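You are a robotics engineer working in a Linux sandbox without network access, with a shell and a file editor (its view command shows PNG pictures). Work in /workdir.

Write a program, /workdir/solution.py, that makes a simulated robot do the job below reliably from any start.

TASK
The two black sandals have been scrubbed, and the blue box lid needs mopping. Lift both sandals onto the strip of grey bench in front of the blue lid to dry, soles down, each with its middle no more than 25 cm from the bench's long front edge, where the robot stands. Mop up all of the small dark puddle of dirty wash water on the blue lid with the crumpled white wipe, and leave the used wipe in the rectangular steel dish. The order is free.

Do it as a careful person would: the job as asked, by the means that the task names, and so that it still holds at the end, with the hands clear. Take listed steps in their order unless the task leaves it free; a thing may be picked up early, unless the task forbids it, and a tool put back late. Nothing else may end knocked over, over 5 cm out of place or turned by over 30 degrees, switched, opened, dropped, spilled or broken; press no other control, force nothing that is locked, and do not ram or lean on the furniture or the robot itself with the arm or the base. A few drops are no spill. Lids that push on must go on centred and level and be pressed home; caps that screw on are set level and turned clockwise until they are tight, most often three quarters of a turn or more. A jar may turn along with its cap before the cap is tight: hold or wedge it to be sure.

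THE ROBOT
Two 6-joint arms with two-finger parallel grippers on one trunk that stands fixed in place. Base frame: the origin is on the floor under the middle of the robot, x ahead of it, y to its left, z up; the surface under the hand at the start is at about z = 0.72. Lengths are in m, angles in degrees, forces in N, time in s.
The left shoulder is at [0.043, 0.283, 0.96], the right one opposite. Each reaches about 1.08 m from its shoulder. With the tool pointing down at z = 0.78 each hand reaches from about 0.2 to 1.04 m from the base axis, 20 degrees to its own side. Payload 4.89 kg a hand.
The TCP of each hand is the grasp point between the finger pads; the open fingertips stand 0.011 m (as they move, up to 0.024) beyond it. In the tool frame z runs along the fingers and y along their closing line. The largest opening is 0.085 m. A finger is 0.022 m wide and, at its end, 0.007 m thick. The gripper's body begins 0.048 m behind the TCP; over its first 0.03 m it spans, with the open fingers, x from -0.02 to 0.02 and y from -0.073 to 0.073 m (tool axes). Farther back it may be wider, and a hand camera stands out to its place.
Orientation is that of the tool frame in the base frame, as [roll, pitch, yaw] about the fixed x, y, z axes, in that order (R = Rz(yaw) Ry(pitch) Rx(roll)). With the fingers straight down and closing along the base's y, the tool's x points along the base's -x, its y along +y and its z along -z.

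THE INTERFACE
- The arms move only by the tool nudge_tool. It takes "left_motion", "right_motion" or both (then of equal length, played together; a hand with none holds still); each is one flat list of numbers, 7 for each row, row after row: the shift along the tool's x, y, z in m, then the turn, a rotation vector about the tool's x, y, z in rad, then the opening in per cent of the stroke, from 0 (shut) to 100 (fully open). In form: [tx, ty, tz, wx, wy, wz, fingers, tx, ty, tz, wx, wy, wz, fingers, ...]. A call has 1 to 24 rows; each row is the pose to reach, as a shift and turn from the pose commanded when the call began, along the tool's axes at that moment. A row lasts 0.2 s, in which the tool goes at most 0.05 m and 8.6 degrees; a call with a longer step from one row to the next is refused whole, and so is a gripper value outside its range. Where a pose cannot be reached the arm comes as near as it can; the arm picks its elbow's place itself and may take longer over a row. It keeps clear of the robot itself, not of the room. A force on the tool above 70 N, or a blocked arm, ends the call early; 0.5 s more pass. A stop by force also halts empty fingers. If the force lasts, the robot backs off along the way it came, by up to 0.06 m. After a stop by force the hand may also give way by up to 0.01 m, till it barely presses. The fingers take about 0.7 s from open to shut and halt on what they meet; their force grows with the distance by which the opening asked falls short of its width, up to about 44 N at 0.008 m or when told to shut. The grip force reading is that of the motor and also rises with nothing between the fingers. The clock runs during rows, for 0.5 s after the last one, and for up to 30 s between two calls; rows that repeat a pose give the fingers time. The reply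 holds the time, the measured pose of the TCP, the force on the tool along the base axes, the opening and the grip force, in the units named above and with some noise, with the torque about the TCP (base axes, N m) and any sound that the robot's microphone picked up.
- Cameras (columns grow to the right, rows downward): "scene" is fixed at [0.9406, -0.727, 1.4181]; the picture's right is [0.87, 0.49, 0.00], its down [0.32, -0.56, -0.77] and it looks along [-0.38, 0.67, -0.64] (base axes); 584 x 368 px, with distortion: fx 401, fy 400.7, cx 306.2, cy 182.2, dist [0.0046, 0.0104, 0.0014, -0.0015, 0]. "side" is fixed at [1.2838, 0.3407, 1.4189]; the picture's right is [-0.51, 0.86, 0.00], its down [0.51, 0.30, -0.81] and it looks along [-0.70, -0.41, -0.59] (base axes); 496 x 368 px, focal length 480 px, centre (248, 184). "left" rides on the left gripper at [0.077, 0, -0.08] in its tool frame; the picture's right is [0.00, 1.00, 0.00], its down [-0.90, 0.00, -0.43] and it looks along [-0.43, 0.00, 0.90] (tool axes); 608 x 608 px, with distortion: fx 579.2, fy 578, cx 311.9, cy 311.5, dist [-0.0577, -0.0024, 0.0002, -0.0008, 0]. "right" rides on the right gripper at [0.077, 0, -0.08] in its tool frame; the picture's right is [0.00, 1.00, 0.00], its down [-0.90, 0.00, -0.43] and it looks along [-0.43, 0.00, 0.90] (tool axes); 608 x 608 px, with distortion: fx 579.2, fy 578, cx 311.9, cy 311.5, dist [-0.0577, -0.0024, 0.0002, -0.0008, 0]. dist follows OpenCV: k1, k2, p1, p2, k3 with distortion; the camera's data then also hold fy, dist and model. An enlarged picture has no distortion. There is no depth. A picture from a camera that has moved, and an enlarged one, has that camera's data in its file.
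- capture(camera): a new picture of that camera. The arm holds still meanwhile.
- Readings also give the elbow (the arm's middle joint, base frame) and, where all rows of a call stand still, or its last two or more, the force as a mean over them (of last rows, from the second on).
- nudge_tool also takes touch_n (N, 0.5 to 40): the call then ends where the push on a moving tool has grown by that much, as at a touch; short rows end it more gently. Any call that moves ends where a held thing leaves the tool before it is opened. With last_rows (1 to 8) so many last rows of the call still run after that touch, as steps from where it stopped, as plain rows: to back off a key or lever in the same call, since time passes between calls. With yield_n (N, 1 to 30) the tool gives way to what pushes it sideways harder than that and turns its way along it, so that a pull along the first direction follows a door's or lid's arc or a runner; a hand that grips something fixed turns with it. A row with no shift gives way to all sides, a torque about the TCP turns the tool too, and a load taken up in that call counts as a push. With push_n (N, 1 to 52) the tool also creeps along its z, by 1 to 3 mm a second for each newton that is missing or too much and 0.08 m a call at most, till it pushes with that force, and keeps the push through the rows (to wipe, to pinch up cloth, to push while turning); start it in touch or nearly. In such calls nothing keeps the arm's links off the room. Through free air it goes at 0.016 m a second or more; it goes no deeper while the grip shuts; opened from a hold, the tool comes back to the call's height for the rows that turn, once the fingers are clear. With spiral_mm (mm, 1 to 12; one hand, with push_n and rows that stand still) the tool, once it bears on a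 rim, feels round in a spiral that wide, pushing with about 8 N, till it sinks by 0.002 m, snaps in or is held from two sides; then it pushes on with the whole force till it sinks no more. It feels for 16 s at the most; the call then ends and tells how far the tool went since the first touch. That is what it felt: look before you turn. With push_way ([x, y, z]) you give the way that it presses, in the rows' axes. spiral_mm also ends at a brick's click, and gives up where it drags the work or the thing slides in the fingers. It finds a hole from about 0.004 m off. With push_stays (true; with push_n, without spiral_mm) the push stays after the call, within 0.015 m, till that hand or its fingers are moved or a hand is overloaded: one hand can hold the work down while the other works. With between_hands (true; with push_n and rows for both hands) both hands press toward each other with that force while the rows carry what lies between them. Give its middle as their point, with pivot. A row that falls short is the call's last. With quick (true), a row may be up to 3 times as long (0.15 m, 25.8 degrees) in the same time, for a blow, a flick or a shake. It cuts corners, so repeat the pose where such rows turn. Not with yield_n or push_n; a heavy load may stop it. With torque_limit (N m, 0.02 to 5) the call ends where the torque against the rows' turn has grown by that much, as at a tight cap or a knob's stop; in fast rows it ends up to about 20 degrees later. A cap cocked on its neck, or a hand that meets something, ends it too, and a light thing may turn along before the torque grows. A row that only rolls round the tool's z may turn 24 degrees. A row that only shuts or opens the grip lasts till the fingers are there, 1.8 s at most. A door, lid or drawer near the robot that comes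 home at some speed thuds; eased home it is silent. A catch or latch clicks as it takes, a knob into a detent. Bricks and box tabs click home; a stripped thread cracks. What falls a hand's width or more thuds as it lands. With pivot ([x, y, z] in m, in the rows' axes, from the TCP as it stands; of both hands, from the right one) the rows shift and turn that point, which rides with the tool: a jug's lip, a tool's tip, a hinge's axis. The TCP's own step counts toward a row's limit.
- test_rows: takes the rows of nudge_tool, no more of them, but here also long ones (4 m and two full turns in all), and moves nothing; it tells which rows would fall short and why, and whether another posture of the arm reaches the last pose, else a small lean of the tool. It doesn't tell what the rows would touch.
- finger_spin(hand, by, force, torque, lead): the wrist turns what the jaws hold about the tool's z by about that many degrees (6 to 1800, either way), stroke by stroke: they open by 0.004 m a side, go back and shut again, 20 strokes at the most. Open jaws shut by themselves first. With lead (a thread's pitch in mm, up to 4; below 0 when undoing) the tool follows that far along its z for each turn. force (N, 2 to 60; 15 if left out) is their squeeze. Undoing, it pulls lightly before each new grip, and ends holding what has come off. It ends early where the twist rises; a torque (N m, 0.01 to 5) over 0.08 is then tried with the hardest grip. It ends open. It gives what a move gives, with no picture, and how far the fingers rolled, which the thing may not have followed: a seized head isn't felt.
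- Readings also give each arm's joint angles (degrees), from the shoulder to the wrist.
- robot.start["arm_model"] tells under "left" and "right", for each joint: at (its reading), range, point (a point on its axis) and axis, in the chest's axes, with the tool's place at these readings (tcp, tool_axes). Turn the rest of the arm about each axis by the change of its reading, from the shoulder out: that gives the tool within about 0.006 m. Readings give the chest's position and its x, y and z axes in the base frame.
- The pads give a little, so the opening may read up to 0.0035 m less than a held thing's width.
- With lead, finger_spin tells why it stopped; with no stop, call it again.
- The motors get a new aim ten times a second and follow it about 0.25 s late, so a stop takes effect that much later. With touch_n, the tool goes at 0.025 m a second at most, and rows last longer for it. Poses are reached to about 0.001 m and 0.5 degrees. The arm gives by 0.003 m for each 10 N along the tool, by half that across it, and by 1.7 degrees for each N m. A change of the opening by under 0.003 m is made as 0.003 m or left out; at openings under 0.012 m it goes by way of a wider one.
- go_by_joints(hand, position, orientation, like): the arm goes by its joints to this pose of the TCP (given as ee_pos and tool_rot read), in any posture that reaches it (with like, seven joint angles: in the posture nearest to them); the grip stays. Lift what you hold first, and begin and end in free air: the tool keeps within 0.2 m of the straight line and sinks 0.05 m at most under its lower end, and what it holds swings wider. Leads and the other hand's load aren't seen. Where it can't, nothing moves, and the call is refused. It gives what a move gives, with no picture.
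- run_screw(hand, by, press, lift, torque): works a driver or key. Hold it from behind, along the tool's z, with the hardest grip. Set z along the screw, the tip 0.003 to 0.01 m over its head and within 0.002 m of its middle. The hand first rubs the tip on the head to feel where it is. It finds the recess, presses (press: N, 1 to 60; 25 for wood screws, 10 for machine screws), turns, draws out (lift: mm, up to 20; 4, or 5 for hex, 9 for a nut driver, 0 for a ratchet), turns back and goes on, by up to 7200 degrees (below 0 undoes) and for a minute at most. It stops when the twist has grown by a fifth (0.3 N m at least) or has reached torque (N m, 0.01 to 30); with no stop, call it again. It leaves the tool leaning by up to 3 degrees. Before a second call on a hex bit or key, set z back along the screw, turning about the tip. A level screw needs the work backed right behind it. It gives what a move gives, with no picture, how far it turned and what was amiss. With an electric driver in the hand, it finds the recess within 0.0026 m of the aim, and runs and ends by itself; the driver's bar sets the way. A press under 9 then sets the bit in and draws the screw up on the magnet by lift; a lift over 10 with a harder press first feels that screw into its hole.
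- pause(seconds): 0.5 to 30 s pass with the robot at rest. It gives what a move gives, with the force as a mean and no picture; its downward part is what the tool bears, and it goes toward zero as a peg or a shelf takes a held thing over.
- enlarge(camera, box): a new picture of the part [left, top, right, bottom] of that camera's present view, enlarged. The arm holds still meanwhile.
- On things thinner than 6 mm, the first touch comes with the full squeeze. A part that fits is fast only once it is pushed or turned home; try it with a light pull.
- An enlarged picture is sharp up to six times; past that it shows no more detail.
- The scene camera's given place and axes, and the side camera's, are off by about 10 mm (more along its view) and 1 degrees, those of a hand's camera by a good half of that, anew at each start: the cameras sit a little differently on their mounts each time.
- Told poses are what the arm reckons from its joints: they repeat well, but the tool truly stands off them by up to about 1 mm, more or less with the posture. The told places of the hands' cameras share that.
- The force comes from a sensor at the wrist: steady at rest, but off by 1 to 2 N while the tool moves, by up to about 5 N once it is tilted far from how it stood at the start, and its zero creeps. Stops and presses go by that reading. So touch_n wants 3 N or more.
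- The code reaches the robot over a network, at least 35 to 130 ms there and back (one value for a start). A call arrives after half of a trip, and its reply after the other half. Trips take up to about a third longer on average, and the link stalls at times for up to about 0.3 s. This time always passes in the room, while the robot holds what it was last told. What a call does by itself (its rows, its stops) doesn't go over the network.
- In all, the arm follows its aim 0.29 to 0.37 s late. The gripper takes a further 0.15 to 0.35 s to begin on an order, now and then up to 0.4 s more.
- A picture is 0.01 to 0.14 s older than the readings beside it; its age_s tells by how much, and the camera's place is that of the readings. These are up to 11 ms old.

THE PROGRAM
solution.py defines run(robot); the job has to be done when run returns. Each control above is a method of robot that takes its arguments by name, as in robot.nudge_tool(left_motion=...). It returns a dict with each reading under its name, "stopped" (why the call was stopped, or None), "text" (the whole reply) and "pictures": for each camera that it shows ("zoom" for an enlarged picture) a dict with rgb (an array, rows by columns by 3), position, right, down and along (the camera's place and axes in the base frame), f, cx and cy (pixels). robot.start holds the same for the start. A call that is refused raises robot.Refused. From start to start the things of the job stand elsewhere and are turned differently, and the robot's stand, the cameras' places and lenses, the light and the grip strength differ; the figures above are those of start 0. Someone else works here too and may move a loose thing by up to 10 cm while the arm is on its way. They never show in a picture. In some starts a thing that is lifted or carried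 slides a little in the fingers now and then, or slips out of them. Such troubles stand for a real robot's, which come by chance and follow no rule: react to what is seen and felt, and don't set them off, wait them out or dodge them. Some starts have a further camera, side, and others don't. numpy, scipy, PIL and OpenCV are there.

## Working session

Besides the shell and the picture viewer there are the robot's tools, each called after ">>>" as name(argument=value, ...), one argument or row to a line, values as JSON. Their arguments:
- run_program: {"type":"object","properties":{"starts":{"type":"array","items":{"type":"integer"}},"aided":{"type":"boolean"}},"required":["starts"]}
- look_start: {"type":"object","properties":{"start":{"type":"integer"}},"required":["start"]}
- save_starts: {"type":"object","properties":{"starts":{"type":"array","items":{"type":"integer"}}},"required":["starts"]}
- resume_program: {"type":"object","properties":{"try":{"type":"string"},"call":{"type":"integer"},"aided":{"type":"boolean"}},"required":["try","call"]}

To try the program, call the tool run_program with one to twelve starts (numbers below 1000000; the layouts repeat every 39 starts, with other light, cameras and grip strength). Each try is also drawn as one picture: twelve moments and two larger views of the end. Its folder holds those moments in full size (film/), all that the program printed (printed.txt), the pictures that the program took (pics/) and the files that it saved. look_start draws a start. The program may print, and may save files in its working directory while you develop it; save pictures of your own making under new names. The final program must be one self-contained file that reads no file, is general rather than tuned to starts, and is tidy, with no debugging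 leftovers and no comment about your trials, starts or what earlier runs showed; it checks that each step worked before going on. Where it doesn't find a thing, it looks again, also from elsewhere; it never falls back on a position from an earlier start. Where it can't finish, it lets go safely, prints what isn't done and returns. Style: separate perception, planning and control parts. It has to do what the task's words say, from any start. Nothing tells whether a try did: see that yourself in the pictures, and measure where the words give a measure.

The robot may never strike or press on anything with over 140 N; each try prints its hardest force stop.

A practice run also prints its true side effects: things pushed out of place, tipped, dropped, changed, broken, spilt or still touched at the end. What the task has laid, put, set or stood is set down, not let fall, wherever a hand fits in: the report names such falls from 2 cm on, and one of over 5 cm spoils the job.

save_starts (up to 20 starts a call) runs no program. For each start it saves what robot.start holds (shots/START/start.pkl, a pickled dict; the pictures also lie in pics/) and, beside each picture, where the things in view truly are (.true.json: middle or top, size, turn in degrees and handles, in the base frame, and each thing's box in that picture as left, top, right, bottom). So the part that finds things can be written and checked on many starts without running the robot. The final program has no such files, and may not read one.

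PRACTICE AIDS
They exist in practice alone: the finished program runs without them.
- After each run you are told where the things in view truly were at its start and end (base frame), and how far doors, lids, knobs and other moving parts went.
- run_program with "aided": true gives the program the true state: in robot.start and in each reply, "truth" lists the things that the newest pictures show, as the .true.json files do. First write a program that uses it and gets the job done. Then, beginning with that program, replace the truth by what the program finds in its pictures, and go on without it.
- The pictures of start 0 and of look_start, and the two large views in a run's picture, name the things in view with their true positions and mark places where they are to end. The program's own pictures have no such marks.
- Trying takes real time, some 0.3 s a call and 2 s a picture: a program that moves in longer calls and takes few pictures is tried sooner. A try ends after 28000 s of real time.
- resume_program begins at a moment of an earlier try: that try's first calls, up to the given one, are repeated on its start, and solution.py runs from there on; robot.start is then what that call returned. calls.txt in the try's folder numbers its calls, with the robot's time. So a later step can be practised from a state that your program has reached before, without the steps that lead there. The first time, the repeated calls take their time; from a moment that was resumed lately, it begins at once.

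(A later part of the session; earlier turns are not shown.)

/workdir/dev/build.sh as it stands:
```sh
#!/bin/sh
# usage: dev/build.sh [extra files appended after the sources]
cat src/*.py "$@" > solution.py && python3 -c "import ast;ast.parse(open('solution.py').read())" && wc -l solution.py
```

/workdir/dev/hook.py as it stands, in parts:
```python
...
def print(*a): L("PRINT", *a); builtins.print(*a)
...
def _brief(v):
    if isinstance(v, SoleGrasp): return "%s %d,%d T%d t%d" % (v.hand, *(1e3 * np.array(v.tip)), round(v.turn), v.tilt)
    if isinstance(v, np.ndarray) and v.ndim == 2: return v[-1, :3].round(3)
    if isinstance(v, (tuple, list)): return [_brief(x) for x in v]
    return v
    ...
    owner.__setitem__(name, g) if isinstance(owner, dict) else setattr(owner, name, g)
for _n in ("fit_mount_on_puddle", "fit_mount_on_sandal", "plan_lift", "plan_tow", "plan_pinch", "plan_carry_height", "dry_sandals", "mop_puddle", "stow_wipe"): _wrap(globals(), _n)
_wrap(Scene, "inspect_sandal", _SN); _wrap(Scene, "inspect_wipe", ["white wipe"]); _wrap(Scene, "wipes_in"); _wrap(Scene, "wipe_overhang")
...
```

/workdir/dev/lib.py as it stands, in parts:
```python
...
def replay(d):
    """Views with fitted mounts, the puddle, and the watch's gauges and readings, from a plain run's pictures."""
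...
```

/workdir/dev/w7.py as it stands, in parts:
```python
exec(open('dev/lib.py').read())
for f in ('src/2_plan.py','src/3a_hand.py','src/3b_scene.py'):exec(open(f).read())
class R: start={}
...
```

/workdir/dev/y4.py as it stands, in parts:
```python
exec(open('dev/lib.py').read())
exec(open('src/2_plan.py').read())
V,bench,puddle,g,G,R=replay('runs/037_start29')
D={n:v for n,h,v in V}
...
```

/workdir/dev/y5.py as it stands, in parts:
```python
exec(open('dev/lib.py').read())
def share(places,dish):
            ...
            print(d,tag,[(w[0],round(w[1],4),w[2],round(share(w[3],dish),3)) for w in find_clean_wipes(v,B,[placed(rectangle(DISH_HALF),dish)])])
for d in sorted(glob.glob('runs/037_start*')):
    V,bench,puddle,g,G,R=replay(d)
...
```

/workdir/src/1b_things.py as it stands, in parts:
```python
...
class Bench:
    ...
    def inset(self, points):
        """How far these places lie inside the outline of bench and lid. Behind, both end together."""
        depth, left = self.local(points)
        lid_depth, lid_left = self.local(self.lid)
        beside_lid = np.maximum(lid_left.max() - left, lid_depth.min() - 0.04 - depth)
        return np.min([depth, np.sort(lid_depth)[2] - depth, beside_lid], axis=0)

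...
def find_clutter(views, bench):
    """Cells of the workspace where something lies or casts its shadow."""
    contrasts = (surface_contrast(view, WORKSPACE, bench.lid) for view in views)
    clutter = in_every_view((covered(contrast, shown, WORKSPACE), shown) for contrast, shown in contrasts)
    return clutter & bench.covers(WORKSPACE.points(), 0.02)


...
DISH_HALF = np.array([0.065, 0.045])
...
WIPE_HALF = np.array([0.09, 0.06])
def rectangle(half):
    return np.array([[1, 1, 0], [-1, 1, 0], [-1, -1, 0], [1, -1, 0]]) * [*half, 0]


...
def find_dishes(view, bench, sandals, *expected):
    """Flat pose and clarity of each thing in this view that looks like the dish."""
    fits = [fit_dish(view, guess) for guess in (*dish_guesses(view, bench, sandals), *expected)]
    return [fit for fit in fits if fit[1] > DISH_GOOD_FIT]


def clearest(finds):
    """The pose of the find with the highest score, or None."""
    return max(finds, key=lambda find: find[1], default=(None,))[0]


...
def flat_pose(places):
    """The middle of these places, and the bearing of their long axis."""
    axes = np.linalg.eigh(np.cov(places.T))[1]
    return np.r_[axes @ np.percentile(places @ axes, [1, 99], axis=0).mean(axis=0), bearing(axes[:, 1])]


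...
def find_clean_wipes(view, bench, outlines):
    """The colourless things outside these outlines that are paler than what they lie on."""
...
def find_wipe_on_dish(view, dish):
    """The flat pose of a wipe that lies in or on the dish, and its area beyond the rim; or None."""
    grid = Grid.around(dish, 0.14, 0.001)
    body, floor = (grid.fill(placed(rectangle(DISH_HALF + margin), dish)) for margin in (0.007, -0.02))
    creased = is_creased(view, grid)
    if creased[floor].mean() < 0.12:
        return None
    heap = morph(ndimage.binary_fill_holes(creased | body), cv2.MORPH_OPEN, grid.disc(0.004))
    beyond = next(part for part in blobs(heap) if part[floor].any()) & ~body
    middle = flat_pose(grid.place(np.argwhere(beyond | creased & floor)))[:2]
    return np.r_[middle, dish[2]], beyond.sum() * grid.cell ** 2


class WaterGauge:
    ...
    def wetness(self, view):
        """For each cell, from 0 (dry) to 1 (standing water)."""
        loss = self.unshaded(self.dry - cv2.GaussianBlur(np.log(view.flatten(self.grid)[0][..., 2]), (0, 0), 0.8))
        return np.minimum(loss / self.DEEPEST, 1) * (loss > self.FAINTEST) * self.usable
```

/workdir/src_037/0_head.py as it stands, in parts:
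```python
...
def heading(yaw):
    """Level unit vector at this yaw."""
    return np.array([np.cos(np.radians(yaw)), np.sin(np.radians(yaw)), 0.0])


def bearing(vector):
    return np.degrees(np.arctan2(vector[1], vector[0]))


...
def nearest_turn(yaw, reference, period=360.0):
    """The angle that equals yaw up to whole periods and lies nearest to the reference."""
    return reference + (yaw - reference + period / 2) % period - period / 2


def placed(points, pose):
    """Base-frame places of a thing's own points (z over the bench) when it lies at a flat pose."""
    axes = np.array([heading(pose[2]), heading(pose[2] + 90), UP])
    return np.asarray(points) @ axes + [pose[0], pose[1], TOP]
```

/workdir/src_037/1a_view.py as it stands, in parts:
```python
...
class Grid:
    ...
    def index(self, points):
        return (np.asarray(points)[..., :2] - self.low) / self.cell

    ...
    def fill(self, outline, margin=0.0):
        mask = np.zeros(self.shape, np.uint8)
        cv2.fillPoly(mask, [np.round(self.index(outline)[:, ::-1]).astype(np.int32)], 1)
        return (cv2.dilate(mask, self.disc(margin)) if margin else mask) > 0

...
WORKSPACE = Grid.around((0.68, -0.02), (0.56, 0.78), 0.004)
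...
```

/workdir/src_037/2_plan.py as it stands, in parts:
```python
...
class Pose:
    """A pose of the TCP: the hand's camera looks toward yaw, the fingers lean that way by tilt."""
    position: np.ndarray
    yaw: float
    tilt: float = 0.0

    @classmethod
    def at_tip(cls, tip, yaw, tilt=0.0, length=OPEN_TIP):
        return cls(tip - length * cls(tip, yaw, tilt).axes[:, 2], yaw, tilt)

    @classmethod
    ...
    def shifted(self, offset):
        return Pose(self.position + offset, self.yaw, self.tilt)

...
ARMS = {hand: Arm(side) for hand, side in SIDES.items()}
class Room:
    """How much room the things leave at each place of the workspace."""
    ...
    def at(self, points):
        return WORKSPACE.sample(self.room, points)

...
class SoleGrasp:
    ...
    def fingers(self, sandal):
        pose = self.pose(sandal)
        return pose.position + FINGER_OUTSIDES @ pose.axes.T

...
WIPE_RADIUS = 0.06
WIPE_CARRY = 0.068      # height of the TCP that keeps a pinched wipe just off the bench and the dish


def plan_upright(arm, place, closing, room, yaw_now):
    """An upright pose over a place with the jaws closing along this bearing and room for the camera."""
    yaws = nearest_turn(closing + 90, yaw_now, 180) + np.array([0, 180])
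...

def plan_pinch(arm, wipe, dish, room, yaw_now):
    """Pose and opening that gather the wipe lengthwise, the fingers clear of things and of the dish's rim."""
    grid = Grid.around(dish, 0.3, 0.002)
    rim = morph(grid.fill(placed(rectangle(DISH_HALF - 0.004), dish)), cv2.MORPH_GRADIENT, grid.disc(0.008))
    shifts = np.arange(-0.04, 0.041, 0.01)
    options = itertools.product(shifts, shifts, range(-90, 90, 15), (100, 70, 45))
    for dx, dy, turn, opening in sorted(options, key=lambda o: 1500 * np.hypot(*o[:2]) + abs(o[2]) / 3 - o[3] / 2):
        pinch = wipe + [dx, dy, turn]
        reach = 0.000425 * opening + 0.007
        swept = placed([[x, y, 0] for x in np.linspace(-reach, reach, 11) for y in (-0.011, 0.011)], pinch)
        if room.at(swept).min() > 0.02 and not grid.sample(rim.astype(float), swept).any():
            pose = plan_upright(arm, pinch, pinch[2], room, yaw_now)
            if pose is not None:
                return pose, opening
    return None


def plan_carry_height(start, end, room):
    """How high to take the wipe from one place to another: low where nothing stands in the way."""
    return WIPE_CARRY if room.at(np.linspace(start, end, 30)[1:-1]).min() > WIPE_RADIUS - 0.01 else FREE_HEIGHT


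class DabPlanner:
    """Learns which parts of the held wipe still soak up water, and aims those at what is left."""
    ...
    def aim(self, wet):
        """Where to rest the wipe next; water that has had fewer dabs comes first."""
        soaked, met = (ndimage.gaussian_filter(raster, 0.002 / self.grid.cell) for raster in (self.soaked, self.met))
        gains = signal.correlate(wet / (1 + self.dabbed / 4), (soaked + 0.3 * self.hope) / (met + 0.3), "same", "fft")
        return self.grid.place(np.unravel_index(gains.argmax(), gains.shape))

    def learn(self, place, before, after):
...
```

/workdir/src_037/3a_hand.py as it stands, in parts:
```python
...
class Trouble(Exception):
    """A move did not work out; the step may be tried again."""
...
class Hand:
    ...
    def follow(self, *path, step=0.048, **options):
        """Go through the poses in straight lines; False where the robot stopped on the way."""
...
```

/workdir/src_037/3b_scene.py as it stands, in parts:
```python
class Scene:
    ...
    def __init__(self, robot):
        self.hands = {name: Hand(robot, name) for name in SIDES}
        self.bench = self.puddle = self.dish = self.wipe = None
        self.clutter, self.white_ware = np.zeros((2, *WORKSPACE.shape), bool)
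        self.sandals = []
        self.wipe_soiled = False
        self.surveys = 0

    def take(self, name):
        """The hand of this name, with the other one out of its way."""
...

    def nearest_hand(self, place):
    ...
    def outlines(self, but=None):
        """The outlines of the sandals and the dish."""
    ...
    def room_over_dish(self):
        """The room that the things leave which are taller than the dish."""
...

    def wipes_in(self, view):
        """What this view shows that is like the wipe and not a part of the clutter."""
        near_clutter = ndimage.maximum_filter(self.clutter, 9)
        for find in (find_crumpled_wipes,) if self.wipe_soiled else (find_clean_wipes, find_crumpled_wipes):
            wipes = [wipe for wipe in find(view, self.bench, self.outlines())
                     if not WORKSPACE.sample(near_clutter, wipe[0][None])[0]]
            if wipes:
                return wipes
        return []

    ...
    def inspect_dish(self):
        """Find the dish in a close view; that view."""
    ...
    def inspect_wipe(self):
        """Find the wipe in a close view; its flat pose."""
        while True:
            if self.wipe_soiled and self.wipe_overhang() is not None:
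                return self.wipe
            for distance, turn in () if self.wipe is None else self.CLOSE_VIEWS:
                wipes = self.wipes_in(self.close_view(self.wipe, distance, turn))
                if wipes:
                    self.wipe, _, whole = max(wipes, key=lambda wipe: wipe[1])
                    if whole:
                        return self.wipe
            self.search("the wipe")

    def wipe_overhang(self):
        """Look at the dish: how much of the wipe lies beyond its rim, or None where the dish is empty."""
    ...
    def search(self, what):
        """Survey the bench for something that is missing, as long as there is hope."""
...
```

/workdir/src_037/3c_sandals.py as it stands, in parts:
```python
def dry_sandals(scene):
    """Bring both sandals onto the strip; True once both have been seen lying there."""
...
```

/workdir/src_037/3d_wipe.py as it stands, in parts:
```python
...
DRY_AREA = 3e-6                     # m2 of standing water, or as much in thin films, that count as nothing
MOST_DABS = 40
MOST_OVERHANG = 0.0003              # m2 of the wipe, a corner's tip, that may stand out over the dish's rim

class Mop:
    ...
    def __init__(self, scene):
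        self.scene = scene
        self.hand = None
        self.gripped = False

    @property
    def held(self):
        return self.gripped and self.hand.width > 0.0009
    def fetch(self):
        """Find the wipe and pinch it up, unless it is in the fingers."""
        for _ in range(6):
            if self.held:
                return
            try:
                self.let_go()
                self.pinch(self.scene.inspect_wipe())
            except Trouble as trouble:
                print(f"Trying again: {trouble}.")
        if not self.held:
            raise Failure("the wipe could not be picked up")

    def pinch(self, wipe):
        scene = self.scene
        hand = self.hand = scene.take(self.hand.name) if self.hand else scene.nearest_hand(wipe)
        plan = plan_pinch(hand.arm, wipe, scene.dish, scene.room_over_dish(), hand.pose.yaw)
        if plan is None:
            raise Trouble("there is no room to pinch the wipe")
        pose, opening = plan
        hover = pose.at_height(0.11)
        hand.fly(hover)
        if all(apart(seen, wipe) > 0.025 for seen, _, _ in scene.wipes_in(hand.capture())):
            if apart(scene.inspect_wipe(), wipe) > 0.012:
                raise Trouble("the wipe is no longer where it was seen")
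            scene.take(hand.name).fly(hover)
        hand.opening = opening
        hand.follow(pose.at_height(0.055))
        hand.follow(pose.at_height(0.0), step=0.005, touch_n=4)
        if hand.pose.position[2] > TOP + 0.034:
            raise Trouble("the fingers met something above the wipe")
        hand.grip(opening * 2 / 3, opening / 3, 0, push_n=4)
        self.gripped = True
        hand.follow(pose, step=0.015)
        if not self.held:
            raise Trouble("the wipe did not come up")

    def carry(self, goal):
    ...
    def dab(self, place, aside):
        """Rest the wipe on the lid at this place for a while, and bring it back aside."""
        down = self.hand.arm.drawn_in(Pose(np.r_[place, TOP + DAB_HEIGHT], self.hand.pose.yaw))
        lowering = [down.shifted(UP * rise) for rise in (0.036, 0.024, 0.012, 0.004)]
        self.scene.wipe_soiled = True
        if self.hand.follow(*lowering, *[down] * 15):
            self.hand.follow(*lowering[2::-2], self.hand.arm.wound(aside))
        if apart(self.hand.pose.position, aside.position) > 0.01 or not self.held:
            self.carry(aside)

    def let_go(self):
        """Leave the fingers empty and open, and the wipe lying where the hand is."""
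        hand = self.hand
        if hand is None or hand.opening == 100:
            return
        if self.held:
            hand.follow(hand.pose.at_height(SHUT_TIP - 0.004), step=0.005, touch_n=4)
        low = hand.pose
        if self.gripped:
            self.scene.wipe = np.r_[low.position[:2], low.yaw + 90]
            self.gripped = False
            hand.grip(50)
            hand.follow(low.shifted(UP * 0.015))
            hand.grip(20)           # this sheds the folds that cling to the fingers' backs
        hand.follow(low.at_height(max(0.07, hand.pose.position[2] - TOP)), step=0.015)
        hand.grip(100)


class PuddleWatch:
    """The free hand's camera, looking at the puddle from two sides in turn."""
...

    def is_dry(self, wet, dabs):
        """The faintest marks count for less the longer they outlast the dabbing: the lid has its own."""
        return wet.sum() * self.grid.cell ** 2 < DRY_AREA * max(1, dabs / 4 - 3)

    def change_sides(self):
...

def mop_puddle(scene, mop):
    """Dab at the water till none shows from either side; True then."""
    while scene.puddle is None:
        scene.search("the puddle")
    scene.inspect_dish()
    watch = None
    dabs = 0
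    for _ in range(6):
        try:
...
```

```bash
cd /workdir; python3 - <<'E'
def sub(f,a,b):
    s=open(f).read();assert s.count(a)==1,(f,a,s.count(a));open(f,'w').write(s.replace(a,b))
sub('src/1b_things.py','''    middle = flat_pose(grid.place(np.argwhere(beyond | creased & floor)))[:2]
    return np.r_[middle, dish[2]], beyond.sum() * grid.cell ** 2
''','''    return flat_pose(grid.place(np.argwhere(beyond | creased & floor))), beyond.sum() * grid.cell ** 2
''')
sub('src/2_plan.py','''WIPE_CARRY = 0.068      # height of the TCP that keeps a pinched wipe just off the bench and the dish
''','''WIPE_CARRY = 0.068      # height of the TCP that keeps a pinched wipe just off the bench and the dish
GATHER_OPENINGS = (100, 70, 45)
NIP_OPENINGS = (35,)    # a small fold leaves the rest of the wipe flat
DRAW_LENGTH = 0.1
''')
sub('src/2_plan.py','''def plan_pinch(arm, wipe, dish, room, yaw_now):
    """Pose and opening that gather the wipe lengthwise, the fingers clear of things and of the dish's rim."""
''','''def plan_pinch(arm, aim, openings, dish, room, yaw_now):
    """Pose and opening that gather the cloth along a flat pose, the fingers clear of things and of the dish's rim."""
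''')
sub('src/2_plan.py','range(-90, 90, 15), (100, 70, 45))','range(-90, 90, 15), openings)')
sub('src/2_plan.py','pinch = wipe + [dx, dy, turn]','pinch = aim + [dx, dy, turn]')
sub('src/2_plan.py','''def plan_carry_height(''','''def plan_draw(cloth, dish, bench, room):
    """For cloth that runs over the dish's rim: a flat pose at its free end that points to open bench; else None."""
    dish_axes = np.c_[heading(dish[2]), heading(dish[2] + 90)][:2]
    at_rim = (abs((cloth - dish[:2]) @ dish_axes) - DISH_HALF).max(axis=1) < 0.02
    if at_rim.mean() < 0.05:
        return None
    away = bearing(cloth.mean(axis=0) - cloth[at_rim].mean(axis=0))

    def cost(way):
        drawn = cloth + DRAW_LENGTH * heading(way)[:2]
        return abs(way - away) / 90 + 100 * max(0.03 - min(room.at(drawn).min(), bench.inset(drawn).min()), 0)

    way = min(away + np.arange(-90, 91, 15), key=cost)
    lead = cloth @ heading(way)[:2]
    return np.r_[cloth[lead > np.percentile(lead, 50)].mean(axis=0), way]


def plan_carry_height(''')
sub('src/3b_scene.py','self.bench = self.puddle = self.dish = self.wipe = None','self.bench = self.puddle = self.dish = self.wipe = self.cloth = None')
sub('src/3b_scene.py','self.wipe, _, whole = max(','self.wipe, _, whole, self.cloth = max(')
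sub('src/3b_scene.py','''    def wipes_in(self, view):''','''    def room_beside_lid(self):
        return Room(self.clutter, self.outlines() + [self.bench.lid])

    def wipes_in(self, view):''')
f='src/3d_wipe.py'
sub(f,'MOST_DABS = 40\n','DABS_A_HOLD, MOST_DABS = 24, 72\n')
sub(f,'''        self.gripped = False

    @property''','''        self.gripped = False
        self.dabs = 0

    @property''')
sub(f,'''        """Find the wipe and pinch it up, unless it is in the fingers."""
        for _ in range(6):
            if self.held:
                return
            try:
                self.let_go()
                self.pinch(self.scene.inspect_wipe())
''','''        """Find the wipe and pinch it up at its middle, unless it is in the fingers."""
        for attempts in range(7):
            if self.held:
                return
            try:
                self.let_go()
                wipe = self.scene.inspect_wipe()
                if self.scene.wipe_soiled or attempts > 2 or not self.draw_off_dish():
                    self.pinch(wipe, GATHER_OPENINGS)
''')
sub(f,'''    def pinch(self, wipe):
        scene = self.scene
        hand = self.hand = scene.take(self.hand.name) if self.hand else scene.nearest_hand(wipe)
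        plan = plan_pinch(hand.arm, wipe, scene.dish, scene.room_over_dish(), hand.pose.yaw)
''','''    def draw_off_dish(self):
        """Draw a wipe that lies over the dish's rim onto open bench; False where it lies free already."""
        scene = self.scene
        end = plan_draw(scene.cloth, scene.dish, scene.bench, scene.room_beside_lid())
        if end is None:
            return False
        self.pinch(end, NIP_OPENINGS)
        self.carry(self.hand.pose.shifted(DRAW_LENGTH * heading(end[2])))
        self.let_go()
        return True

    def pinch(self, aim, openings):
        scene, wipe = self.scene, self.scene.wipe
        hand = self.hand = scene.take(self.hand.name) if self.hand else scene.nearest_hand(wipe)
        plan = plan_pinch(hand.arm, aim, openings, scene.dish, scene.room_over_dish(), hand.pose.yaw)
''')
sub(f,'for seen, _, _ in scene.wipes_in','for seen, *_ in scene.wipes_in')
sub(f,'''        self.scene.wipe_soiled = True
        if self.hand.follow(*lowering''','''        self.scene.wipe_soiled = True
        self.dabs += 1
        if self.hand.follow(*lowering''')
sub(f,'''    def let_go(self):''','''    def lay_in_dish(self):
        scene = self.scene
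        hand = scene.take(self.hand.name)
        pose = plan_upright(hand.arm, scene.dish, scene.dish[2], scene.room_over_dish(), hand.pose.yaw)
        if pose is None:
            raise Trouble("the dish lies out of reach")
        self.carry(pose)
        self.let_go()

    def let_go(self):''')
sub(f,'''    def is_dry(self, wet, dabs):''','''    def is_dry(self, wet):''')
sub(f,'DRY_AREA * max(1, dabs / 4 - 3)','DRY_AREA * np.clip(self.mop.dabs / 4 - 3, 1, 7)')
s=open(f).read();i=s.index('def mop_puddle')
s=s[:i]+'''def dab_dry(mop, watch):
    """Dab at the water with the present hold on the wipe; True once none shows from either side."""
    mop.carry(watch.aside)
    planner = DabPlanner(watch.grid)
    wet = watch.wetness()
    for dabs in itertools.count():
        if watch.is_dry(wet):
            watch.change_sides()
            wet = watch.wetness()
        if watch.is_dry(wet) or dabs == DABS_A_HOLD:
            return watch.is_dry(wet)
        place = planner.aim(wet)
        mop.dab(place, watch.aside)
        before, wet = wet, watch.wetness()
        planner.learn(place, before, wet)


def mop_puddle(scene, mop):
    """Mop the lid, with a new hold on the wipe where one does not get it dry; True once it is."""
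    while scene.puddle is None:
        scene.search("the puddle")
    scene.inspect_dish()
    watch = None
    for _ in range(7):
        try:
            mop.fetch()
            watch = watch or PuddleWatch(scene, mop)
            if dab_dry(mop, watch):
                return True
            if mop.dabs >= MOST_DABS:
                break
            print("The water is slow to go; taking the wipe anew.")
            mop.lay_in_dish()
        except Trouble as trouble:
            print(f"Trying again: {trouble}.")
    return False


def stow_wipe(scene, mop):
    """Lay the wipe in the dish; True once it has been seen lying there."""
    scene.wipe_soiled = True
    for _ in range(4):
        try:
            mop.fetch()
            mop.lay_in_dish()
            overhang = scene.wipe_overhang()
            if overhang is not None and overhang < MOST_OVERHANG:
                return True
            print("The wipe is not well inside the dish; taking it anew.")
        except Trouble as trouble:
            print(f"Trying again: {trouble}.")
    return False
'''
open(f,'w').write(s)
sub('dev/hook.py','"plan_pinch", ','"plan_pinch", "plan_draw", ')
sub('dev/hook.py','    if isinstance(v, np.ndarray) and v.ndim == 2: return v[-1, :3].round(3)','    if isinstance(v, np.ndarray) and v.ndim == 2: return v[-1, :3].round(3)')
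E
cat > dev/y6.py <<'E'
exec(open('dev/lib.py').read())
exec(open('src/2_plan.py').read())
V,bench,puddle,g,G,R=replay('runs/037_start29')
D={n:v for n,h,v in V}
dish=clearest(find_dishes(D[148],bench,[]));print('dish',dish)
o=[placed(rectangle(DISH_HALF),dish)]
w=find_clean_wipes(D[150],bench,o)[0]
cl=find_clutter([v for n,h,v in V[:8]],bench)
for x in o+[placed(rectangle(WIPE_HALF),w[0])]:cl&=~WORKSPACE.fill(x,.03)
e=plan_draw(w[3],dish,bench,Room(cl,o+[bench.lid]));print(w[0],e)
print(plan_pinch(ARMS['right'],e,NIP_OPENINGS,dish,Room(cl,[]),-120))
for n in(353,355,357,374):
    r=find_wipe_on_dish(D[n],dish);print(n,r, r and plan_pinch(ARMS['right'],r[0],GATHER_OPENINGS,dish,Room(cl,[]),-120))
for d in sorted(glob.glob('runs/037_start*')):
    V,bench,puddle,g,G,R=replay(d)
    for n,h,v in V:
        if n>R[-1][0] and abs(v.picture['position'][2]-1.08)<.015:
            ds=clearest(find_dishes(v,bench,[]))
            if ds is not None:
                r=find_wipe_on_dish(v,ds);print(d,n,r and (round(nearest_turn(r[0][2]-ds[2],0,180)),r[1]))
E
python3 dev/y6.py; d=runs/037_start29/pics;python3 dev/mont.py view/a.png 4 0.55 $d/353_right.png $d/355_right.png $d/357_right.png $d/374_right.png
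```

```text
dish [  0.849   -0.2982 120.    ]
[  0.7857  -0.3777 122.5365] [   0.7854   -0.3959 -128.8286]
(Pose(position=array([ 0.7854, -0.3959,  0.788 ]), yaw=np.float64(-38.82864381445023), tilt=0.0), 35)
353 (array([   0.8233,   -0.3107, -154.3711]), np.float64(0.001266)) (Pose(position=array([ 0.8433, -0.3007,  0.788 ]), yaw=np.float64(-139.3710962702887), tilt=0.0), 100)
355 (array([   0.8233,   -0.3107, -154.7101]), np.float64(0.001269)) (Pose(position=array([ 0.8433, -0.3007,  0.788 ]), yaw=np.float64(-139.7100690525931), tilt=0.0), 100)
357 (array([   0.8218,   -0.3113, -149.4536]), np.float64(0.001571)) (Pose(position=array([ 0.8418, -0.3013,  0.788 ]), yaw=np.float64(-164.45361818823122), tilt=0.0), 100)
374 (array([   0.8462,   -0.2854, -175.2774]), np.float64(0.000276)) (Pose(position=array([ 0.8462, -0.2854,  0.788 ]), yaw=np.float64(-85.27738732769404), tilt=0.0), 45)
runs/037_start26 210 (9, np.float64(3.5e-05))
runs/037_start27 218 (4, np.float64(7.099999999999999e-05))
runs/037_start28 218 (3, np.float64(3e-06))
runs/037_start29 353 (86, np.float64(0.0012779999999999998))
runs/037_start29 355 (85, np.float64(0.001285))
runs/037_start29 359 (85, np.float64(0.00132))
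runs/037_start29 374 (64, np.float64(0.000217))
runs/037_start30 215 (5, np.float64(0.0))
runs/037_start31 196 (6, np.float64(3e-06))
runs/037_start32 218 (11, np.float64(4.9999999999999996e-06))
runs/037_start33 201 (6, np.float64(4.4999999999999996e-05))
runs/037_start34 180 (5, np.float64(3e-06))
runs/037_start35 190 (4, np.float64(4.9e-05))
runs/037_start36 238 (5, np.float64(1.6e-05))
runs/037_start37 201 (1, np.float64(6.9e-05))
```

View /workdir/view/a.png

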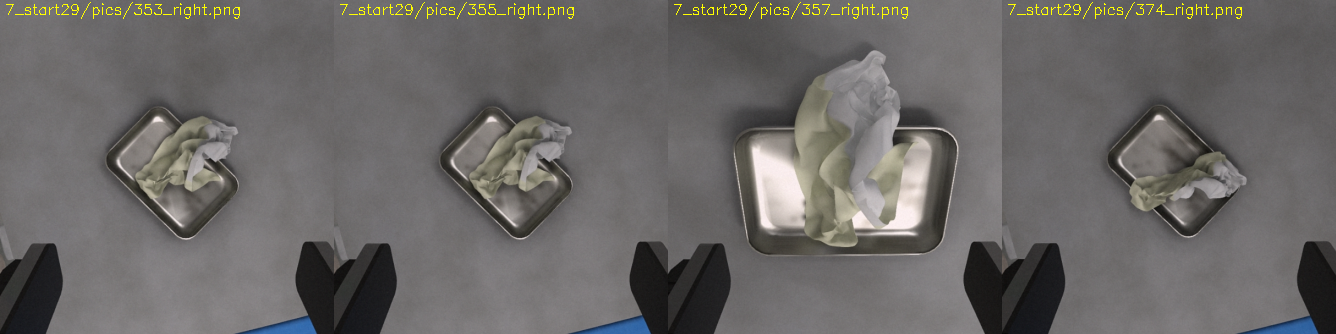

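```bash
cd /workdir; python3 - <<'E'
def sub(f,a,b):
    s=open(f).read();assert s.count(a)==1,(f,a,s.count(a));open(f,'w').write(s.replace(a,b))
f='src/3d_wipe.py'
sub(f,'''        self.gripped = False
        self.dabs = 0
''','''        self.gripped = False
        self.askew = 0.0        # the angle from the wipe's long axis to the jaws' closing line
        self.dabs = 0
''')
sub(f,'''        self.gripped = True
''','''        self.gripped, self.askew = True, pose.yaw + 90 - wipe[2]
''')
sub(f,'''        pose = plan_upright(hand.arm, scene.dish, scene.dish[2], scene.room_over_dish(), hand.pose.yaw)
''','''        pose = plan_upright(hand.arm, scene.dish, scene.dish[2] + self.askew, scene.room_over_dish(), hand.pose.yaw)
''')
sub(f,'self.scene.wipe = np.r_[low.position[:2], low.yaw + 90]','self.scene.wipe = np.r_[low.position[:2], low.yaw + 90 - self.askew]')
open('dev/nosandal.py','w').write('\ndef dry_sandals(scene): return True\nScene.inspect_sandal = lambda s, g: g\n')
open('dev/nodraw.py','w').write('\nMop.draw_off_dish = lambda s: False\n')
E
dev/build.sh dev/hook.py dev/nosandal.py; cat dev/v14.py
```

```text
1779 solution.py
exec(open('dev/lib.py').read())
ims=[];lab=[]
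for d in sys.argv[1:]:
    V,bench,cl,ex=load2(d)
    v=[x for x in V if 'inspect_dish' in x[0]][-1][2];t=V[-1][3]['steel dish for used swabs']
    ims.append(v.flatten(Grid.around(t['centre'],.1,.0008),.018)[0][...,::-1].clip(0,255).astype(np.uint8));lab.append(d[-7:])
    v=[x for x in V if 'wetness' in x[0]][-1][2]
    ims.append(v.flatten(Grid.around(ex[0][2],.1,.0008))[0][...,::-1].clip(0,255).astype(np.uint8));lab.append('')
mont(ims,'view/a.png',6,1,lab)
```

>>> run_program(
  starts=[29,68],
  aided=true,
)

```text
start 29: the program ran to its end; ended at 995 s after 486 calls; force stops 27, the hardest at 105 N; side effects: none; picture: runs/038_start29/film.png
truly, at the start (base frame, m): black right sandal middle [0.755, 0.246, 0.76], turned -99.0 degrees; bench front top [0.428, 0.17, 0.72], turned -90.0 degrees; black left sandal middle [0.957, 0.015, 0.76], turned 179.0 degrees; white wipe middle [0.808, -0.335, 0.737], its own corners [[0.802, -0.257, 0.731], [0.738, -0.4, 0.722], [0.851, -0.428, 0.72], [0.826, -0.262, 0.727]], 60% lying open; steel dish for used swabs middle [0.85, -0.298, 0.729], turned -60.0 degrees; pale blue toothbrush middle [0.77, 0.45, 0.727], turned 0.0 degrees; cotton swab middle [0.918, 0.389, 0.747], turned -74.0 degrees; yellow hand brush middle [0.49, 0.55, 0.732], turned -90.0 degrees; cotton swab middle [0.915, 0.395, 0.743], turned -99.0 degrees; cotton swab middle [0.917, 0.384, 0.741], turned -66.0 degrees; steel pump dish middle [0.98, 0.242, 0.815], slid to -0.0 (shut 0.0, open 0.006); cotton swab middle [0.92, 0.394, 0.743], turned -99.0 degrees; cotton swab middle [0.921, 0.386, 0.741], turned -66.0 degrees; cotton swab middle [0.926, 0.397, 0.746], turned -99.0 degrees; cotton swab middle [0.917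, 0.399, 0.738], turned -112.0 degrees; cotton swab middle [0.921, 0.38, 0.735], turned -51.0 degrees
truly, at the end (base frame, m): black right sandal middle [0.826, 0.121, 0.76], turned -124.0 degrees; bench front top [0.428, 0.17, 0.72], turned -90.0 degrees; black left sandal middle [0.959, 0.012, 0.76], turned -176.0 degrees; white wipe middle [0.859, -0.295, 0.736], its own corners [[0.878, -0.295, 0.728], [0.817, -0.294, 0.732], [0.865, -0.295, 0.724], [0.875, -0.303, 0.728]], 4% lying open; steel dish for used swabs middle [0.857, -0.299, 0.729], turned -60.0 degrees; yellow hand brush middle [0.49, 0.55, 0.732], turned -90.0 degrees; yellow tape roll middle [0.43, 0.7, 0.735], turned -90.0 degrees; cream brush cup middle [0.66, -0.57, 0.768], turned -90.0 degrees
truly, parts that move: steel pump dish slides from 0 (shut) to 6 (open) mm: -0 at the start, -0 to -0 on the way, -0 at the end
The water is slow to go; taking the wipe anew.
Trying again: the right hand did not reach its aim.
The water is slow to go; taking the wipe anew.
Done: both sandals on the strip.
Not done: the puddle mopped up.
Done: the wipe in the dish.

start 68: the program ran to its end; ended at 878 s after 420 calls; force stops 16, the hardest at 90 N; side effects: none; picture: runs/038_start68/film.png
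truly, at the start (base frame, m): black right sandal middle [0.755, 0.246, 0.76], turned -99.0 degrees; bench front top [0.428, 0.17, 0.72], turned -90.0 degrees; black left sandal middle [0.957, 0.015, 0.76], turned 179.0 degrees; white wipe middle [0.808, -0.335, 0.737], its own corners [[0.802, -0.257, 0.731], [0.738, -0.4, 0.722], [0.851, -0.428, 0.72], [0.826, -0.262, 0.727]], 60% lying open; steel dish for used swabs middle [0.85, -0.298, 0.729], turned -60.0 degrees
truly, at the end (base frame, m): black right sandal middle [0.82, 0.105, 0.76], turned -129.0 degrees; bench front top [0.428, 0.17, 0.72], turned -90.0 degrees; black left sandal middle [0.961, 0.012, 0.76], turned -175.0 degrees; white wipe middle [0.863, -0.308, 0.737], its own corners [[0.878, -0.313, 0.736], [0.855, -0.301, 0.754], [0.862, -0.33, 0.725], [0.881, -0.321, 0.727]], 6% lying open; steel dish for used swabs middle [0.864, -0.317, 0.729], turned -59.0 degrees; yellow hand brush middle [0.49, 0.55, 0.732], turned -90.0 degrees; yellow tape roll middle [0.43, 0.7, 0.735], turned -90.0 degrees; cream brush cup middle [0.66, -0.57, 0.768], turned -90.0 degrees
truly, parts that move: steel pump dish slides from 0 (shut) to 6 (open) mm: -0 at the start, -0 to -0 on the way, -0 at the end; stain remover spray trigger turns from 0 (shut) to 20 (open) degrees: -0 at the start, -0 to -0 on the way, -0 at the end
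The water is slow to go; taking the wipe anew.
The water is slow to go; taking the wipe anew.
Done: both sandals on the strip.
Not done: the puddle mopped up.
Done: the wipe in the dish.
```

```bash
cd /workdir; cut -c1-250 runs/038_start29/log.txt | sed -n 1,120p
```

```text
  44.3 fit_mount_on_puddle [-0.0038 -0.0009  0.0023  0.0012  0.0071  0.0017]  cpu 0.2
  65.0 fit_mount_on_puddle [-0.0007  0.0006 -0.0004  0.0073 -0.0025  0.0016]  cpu 0.2
  65.0 things [0.288 0.198 0.   ] [0.7275 0.0773] ['ERR [-1.7  0.8] dyaw 0.3 tilt 0 z 0.76', 'ERR [-1.2 -1.2] dyaw 3.1 tilt 0 z 0.76'] dish  wipe [ 0.8268 -0.3453 65.4664] ERR [ 18.8 -10.3] dyaw 65.5 tilt None z 0.737
 108.9 find_dishes []
 108.9 find_dishes []
 108.9 find_dishes []
 108.9 find_dishes []
 108.9 find_dishes []
 108.9 find_dishes []
 108.9 find_dishes [(np.float32(0.48), 'ERR [-0.9 -0.3] dyaw 0.0 tilt 0 z 0.729')]
 108.9 find_dishes []
 108.9 things [0.288 0.198 0.   ] [0.7275 0.0773] ['ERR [-2.3  0.1] dyaw 0.2 tilt 0 z 0.76', 'ERR [-1.2  0.5] dyaw 0.1 tilt 0 z 0.76'] dish ERR [-0.9 -0.3] dyaw 0.0 tilt 0 z 0.729 wipe [  0.7838  -0.3767 122.2782] ERR [-24.2 -41.7] dyaw -57.7 tilt No
 125.6 find_dishes [(np.float32(0.43), 'ERR [-0.9 -0.9] dyaw 0.0 tilt 0 z 0.729'), (np.float32(0.43), 'ERR [-0.9 -0.3] dyaw 0.0 tilt 0 z 0.729')]
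 127.5 wipes_in [[([  0.7956,  -0.3927, 149.2036]), np.float64(0.00464), np.True_, ([ 0.857, -0.4  ])]]  cpu 0.0
 127.5 inspect_wipe [  0.7956  -0.3927 149.2036] ERR [-12.4 -57.7] dyaw -30.8 tilt None z 0.737 cpu 0.1
 127.5 plan_draw [   0.7689   -0.3798 -178.7292]  cpu 0.0
 127.5 plan_pinch [Pose(position=([ 0.7689, -0.3798,  0.788 ]), yaw=np.float64(91.27080343212256), tilt=0.0), 35]  cpu 0.0
 130.5 wipes_in [[([  0.7774,  -0.3804, 115.419 ]), np.float64(0.0038399999999999997), np.True_, ([ 0.827, -0.421])]]  cpu 0.0
 132.2    #70 right [0.7687, -0.3806, 0.7751] F [0.4, -0.2, 0.2] w 0.0295 0.1   W[0.808 -0.335 0.737 lo0 top37] 
 134.6    #71 right [0.7687, -0.38, 0.7445] F [-0.3, -0.3, 2.0] w 0.0295 0.7 {'touch_n': 4}  W[0.807 -0.334 0.736 lo0 top37] stopped in row 9 (right hand): the force on the tool changed by as much as was asked; the commanded pose now l
 150.4    #72 right [0.7685, -0.3796, 0.745] F [-0.1, 0.1, 2.6] w 0.002 10.4 {'push_n': 4}  W[0.794 -0.337 0.740 lo0 top43] 
 151.7    #73 right [0.7695, -0.3796, 0.7869] F [0.6, -0.1, -1.1] w 0.002 10.3   W[0.797 -0.334 0.767 lo18 top69] 
 151.7 plan_carry_height 0.068  cpu 0.0
 153.5    #74 right [0.6697, -0.3815, 0.7869] F [0.1, -0.4, -0.3] w 0.002 10.7   W[0.697 -0.336 0.769 lo18 top70] 
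 156.3    #75 right [0.6696, -0.3816, 0.7452] F [0.3, -0.3, 1.7] w 0.002 10.9 {'touch_n': 4}  W[0.695 -0.337 0.732 lo0 top32] stopped in row 10 (right hand): the force on the tool changed by as much as was asked; the commanded pose now 
 158.0    #76 right [0.6696, -0.3817, 0.7452] F [0.5, -0.4, 0.2] w 0.0419 0.0   W[0.710 -0.334 0.732 lo0 top32] 
 158.8    #77 right [0.6697, -0.3814, 0.7598] F [0.3, -0.1, -0.9] w 0.0419 0.1   W[0.710 -0.334 0.732 lo0 top31] 
 160.3    #78 right [0.6696, -0.3813, 0.7599] F [0.4, -0.2, -0.7] w 0.0167 0.1   W[0.708 -0.334 0.732 lo0 top31] 
 161.5    #79 right [0.6689, -0.382, 0.7902] F [0.3, -0.1, 0.0] w 0.0167 0.0   W[0.708 -0.334 0.732 lo0 top31] 
 163.4    #80 right [0.669, -0.382, 0.7902] F [0.2, -0.1, 0.0] w 0.0848 0.0   W[0.708 -0.334 0.732 lo0 top31] 
 165.3 wipes_in [[([ 0.7072, -0.3461, 97.6942]), np.float64(0.011583999999999999), np.True_, ([ 0.764, -0.35 ])]]  cpu 0.0
 165.3 inspect_wipe [ 0.7072 -0.3461 97.6942] ERR [ -0.8 -12.1] dyaw -82.3 tilt None z 0.732 cpu 0.1
 165.3 plan_draw None  cpu 0.0
 165.3 plan_pinch [Pose(position=([ 0.7072, -0.3461,  0.788 ]), yaw=np.float64(7.69420991341093), tilt=0.0), 100]  cpu 0.0
 168.8 wipes_in [[([ 0.7083, -0.3441, 98.5472]), np.float64(0.012511999999999999), np.False_, ([ 0.771, -0.36 ])]]  cpu 0.0
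 170.0    #85 right [0.7073, -0.3455, 0.7748] F [-0.1, -0.2, 0.2] w 0.0851 0.1   W[0.708 -0.334 0.732 lo0 top31] 
 172.7    #86 right [0.7077, -0.3462, 0.7324] F [0.6, -0.4, 1.4] w 0.0851 0.9 {'touch_n': 4}  W[0.712 -0.332 0.730 lo0 top35] stopped in row 11 (right hand): the force on the tool changed by as much as was asked; the commanded pose now 
 180.8    #87 right [0.7074, -0.3461, 0.7456] F [0.5, -0.3, 3.1] w 0.002 15.9 {'push_n': 4}  W[0.712 -0.341 0.735 lo0 top45] 
 182.2    #88 right [0.7075, -0.3468, 0.7868] F [0.2, -0.4, 0.2] w 0.002 15.9   W[0.713 -0.341 0.773 lo27 top86] 
 182.2 plan_carry_height 0.068  cpu 0.0
 185.1    #89 right [0.7284, -0.0926, 0.7872] F [0.2, -0.8, -0.5] w 0.002 16.0   W[0.734 -0.088 0.773 lo28 top87] 
 192.5 plan_carry_height 0.068  cpu 0.0
 193.9    #96 right [0.7269, -0.0926, 0.7886] F [0.4, -0.6, -0.4] w 0.002 15.9   W[0.732 -0.088 0.775 lo29 top88] 
 196.1 wet 1801 max 1.00 clarity 0.63
 196.1 dab [ 2. -1.]
 200.8    #99 right [0.7299, 0.0757, 0.7462] F [0.2, -0.3, 0.6] w 0.002 16.0   W[0.735 0.078 0.737 lo0 top46] 
 201.9    #100 right [0.7299, 0.0757, 0.7462] F [0.2, -0.5, 0.7] w 0.002 16.7   W[0.735 0.078 0.737 lo0 top46] 
 204.6    #101 right [0.7277, -0.0914, 0.7878] F [0.3, -0.8, -0.2] w 0.002 16.1   W[0.733 -0.088 0.775 lo36 top87] 
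 204.6 wet 1572 max 1.00 clarity 0.63
 204.6 dab [20.  8.]
 210.2    #103 right [0.7472, 0.0847, 0.7456] F [0.6, 0.0, 2.2] w 0.002 16.3   W[0.752 0.086 0.738 lo0 top45] 
 211.3    #104 right [0.7476, 0.0851, 0.7458] F [0.5, -0.7, 0.2] w 0.002 15.3   W[0.752 0.086 0.738 lo0 top45] 
 213.3    #105 right [0.7272, -0.0928, 0.788] F [1.1, -0.4, -0.3] w 0.002 16.0   W[0.732 -0.090 0.777 lo36 top87] 
 213.3 wet 1339 max 1.00 clarity 0.63
 213.3 dab [29.  0.]
 218.1    #107 right [0.7569, 0.078, 0.7457] F [0.4, -0.6, 0.7] w 0.002 15.9   W[0.761 0.080 0.737 lo0 top45] 
 219.1    #108 right [0.7559, 0.0773, 0.7458] F [0.9, -0.1, 0.6] w 0.002 16.0   W[0.761 0.079 0.737 lo0 top45] 
 221.9    #109 right [0.7279, -0.0931, 0.7877] F [0.6, -0.8, -0.1] w 0.002 16.4   W[0.733 -0.090 0.776 lo36 top87] 
 221.9 wet 1223 max 0.98 clarity 0.63
 221.9 dab [28. 11.]
 227.5    #111 right [0.755, 0.0883, 0.7465] F [0.6, -0.7, 0.5] w 0.002 15.9   W[0.760 0.089 0.739 lo0 top46] 
 228.5    #112 right [0.7556, 0.0877, 0.746] F [0.1, -0.1, 0.9] w 0.002 16.4   W[0.760 0.089 0.738 lo0 top45] 
 230.6    #113 right [0.7282, -0.0928, 0.7884] F [0.4, -0.7, 0.2] w 0.002 15.4   W[0.733 -0.090 0.777 lo37 top88] 
 230.6 wet 1218 max 1.00 clarity 0.63
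 230.6 dab [39.  7.]
 235.3    #115 right [0.7664, 0.0848, 0.7463] F [0.8, -0.5, 0.5] w 0.002 16.3   W[0.771 0.086 0.738 lo0 top46] 
 236.4    #116 right [0.767, 0.0839, 0.7464] F [0.6, -0.5, 0.5] w 0.002 15.6   W[0.772 0.086 0.737 lo0 top46] 
 239.1    #117 right [0.7274, -0.0916, 0.7871] F [0.4, -0.7, 0.1] w 0.002 15.7   W[0.732 -0.089 0.776 lo36 top87] 
 239.1 wet 1066 max 0.93 clarity 0.63
 239.1 dab [ 19. -26.]
 244.7    #119 right [0.7463, 0.0504, 0.7462] F [0.8, 0.2, -0.2] w 0.002 16.4   W[0.751 0.053 0.737 lo0 top45] 
 245.8    #120 right [0.7469, 0.0511, 0.746] F [0.2, 0.0, -0.3] w 0.002 16.1   W[0.752 0.053 0.736 lo0 top45] 
 247.6    #121 right [0.7268, -0.0936, 0.7873] F [-0.1, -0.9, 0.2] w 0.002 15.9   W[0.732 -0.091 0.776 lo35 top87] 
 247.6 wet 743 max 0.81 clarity 0.63
 247.6 dab [-13.  -9.]
 252.3    #123 right [0.7155, 0.0691, 0.7463] F [-0.2, -0.3, 0.3] w 0.002 16.1   W[0.720 0.072 0.736 lo0 top45] 
 253.4    #124 right [0.7143, 0.0686, 0.7463] F [0.4, -0.6, 0.4] w 0.002 16.2   W[0.719 0.071 0.737 lo0 top45] 
 255.2    #125 right [0.727, -0.0936, 0.787] F [0.2, -0.4, -0.1] w 0.002 15.4   W[0.732 -0.091 0.776 lo35 top86] 
 255.2 wet 698 max 0.88 clarity 0.63
 255.2 dab [ 0. -7.]
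 260.0    #127 right [0.7276, 0.0703, 0.7461] F [0.0, 0.4, 0.9] w 0.002 16.2   W[0.732 0.073 0.737 lo0 top45] 
 261.1    #128 right [0.7274, 0.0705, 0.7462] F [0.3, -0.3, 0.7] w 0.002 16.1   W[0.732 0.073 0.736 lo0 top45] 
 262.9    #129 right [0.7268, -0.0934, 0.7881] F [-0.1, -0.4, -0.3] w 0.002 16.1   W[0.732 -0.091 0.777 lo36 top87] 
 262.9 wet 518 max 0.79 clarity 0.63
 262.9 dab [-10.   2.]
 267.6    #131 right [0.7188, 0.0799, 0.7457] F [0.7, 0.0, 1.8] w 0.002 16.3   W[0.723 0.081 0.737 lo0 top45] 
 268.7    #132 right [0.7174, 0.0789, 0.7458] F [0.5, -0.2, 0.6] w 0.002 16.2   W[0.722 0.081 0.737 lo0 top45] 
 270.6    #133 right [0.7264, -0.0932, 0.788] F [0.2, 0.0, -0.2] w 0.002 15.7   W[0.732 -0.090 0.777 lo36 top87] 
 270.6 wet 419 max 0.78 clarity 0.63
 270.6 dab [-15.  81.]
 275.3    #135 right [0.714, 0.1589, 0.7661] F [-10.6, -11.5, 39.2] w 0.002 15.5   S[0.755 0.247 -99 t0 f0] W[0.719 0.157 0.756 lo24 top66] 
 276.3    #136 right [0.7146, 0.1594, 0.7666] F [1.3, -2.7, 3.1] w 0.002 16.1   S[0.755 0.248 -99 t0 f0] W[0.720 0.158 0.757 lo23 top66] stopped in row 3 (right hand): the force on the tool passed its limit at 78 N (the readings are from after the
 276.3 plan_carry_height 0.135  cpu 0.0
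 280.0    #137 right [0.7285, -0.0919, 0.786] F [0.1, -0.2, 0.4] w 0.002 16.3   W[0.734 -0.094 0.770 lo30 top86] 
 280.0 wet 354 max 0.76 clarity 0.63
 280.0 dab [-17.  11.]
 284.7    #139 right [0.7101, 0.0878, 0.7467] F [0.6, -0.4, 1.0] w 0.002 15.6   W[0.716 0.086 0.735 lo3 top46] 
 285.8    #140 right [0.71, 0.0879, 0.7468] F [0.2, -0.4, 1.0] w 0.002 16.6   W[0.716 0.086 0.735 lo3 top47] 
 287.6    #141 right [0.7291, -0.0931, 0.7874] F [0.3, -0.6, 0.5] w 0.002 15.7   W[0.735 -0.094 0.773 lo37 top87] 
 287.6 wet 226 max 0.50 clarity 0.63
 287.6 dab [-15.  82.]
 292.4    #143 right [0.7125, 0.1604, 0.7661] F [-10.5, -11.0, 38.7] w 0.002 15.7   S[0.755 0.248 -99 t0 f0] W[0.718 0.158 0.755 lo25 top66] 
 293.4    #144 right [0.713, 0.1611, 0.7669] F [0.5, -2.1, 3.5] w 0.002 15.7   S[0.756 0.249 -99 t0 f0] W[0.719 0.159 0.755 lo25 top67] stopped in row 3 (right hand): the force on the tool passed its limit at 78 N (the readings are from after the
 293.4 plan_carry_height 0.135  cpu 0.0
 297.1    #145 right [0.7288, -0.0925, 0.7861] F [0.2, -0.4, 0.2] w 0.002 16.3   W[0.734 -0.095 0.770 lo30 top86] 
 297.1 wet 171 max 0.48 clarity 0.63
 297.1 dab [-12.  85.]
 301.9    #147 right [0.7171, 0.1623, 0.7669] F [-6.0, -7.6, 38.8] w 0.002 16.1   S[0.756 0.251 -99 t0 f0] W[0.722 0.155 0.754 lo21 top67] 
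 302.9    #148 right [0.7182, 0.1633, 0.7684] F [-0.7, -1.4, 3.1] w 0.002 16.0   S[0.757 0.252 -99 t0 f0] W[0.723 0.156 0.756 lo21 top69] stopped in row 3 (right hand): the force on the tool passed its limit at 75 N (the readings are from after the
 302.9 plan_carry_height 0.135  cpu 0.0
 306.5    #149 right [0.728, -0.0931, 0.7836] F [-0.2, -0.5, 0.7] w 0.002 16.8   W[0.732 -0.100 0.769 lo28 top84] 
 306.5 wet 126 max 0.48 clarity 0.63
 306.5 dab [ 23. -20.]
 311.3    #151 right [0.7512, 0.0575, 0.7479] F [0.0, -0.2, 2.7] w 0.002 15.8   W[0.756 0.050 0.735 lo0 top48] 
 312.4    #152 right [0.7509, 0.0573, 0.7474] F [0.3, 0.0, 4.9] w 0.002 15.4   W[0.755 0.050 0.735 lo0 top47] 
 314.4    #153 right [0.7269, -0.0935, 0.7847] F [0.1, -0.2, -0.4] w 0.002 16.1   W[0.731 -0.100 0.770 lo30 top85] 
 314.4 wet 99 max 0.41 clarity 0.63
 314.4 dab [ 45. -25.]
 319.1    #155 right [0.7731, 0.0526, 0.7481] F [0.1, 0.0, 3.0] w 0.002 15.7   W[0.778 0.046 0.735 lo0 top48] 
 320.3    #156 right [0.7728, 0.0525, 0.7477] F [0.4, 0.4, 5.1] w 0.002 15.8   W[0.778 0.046 0.735 lo0 top48] 
```

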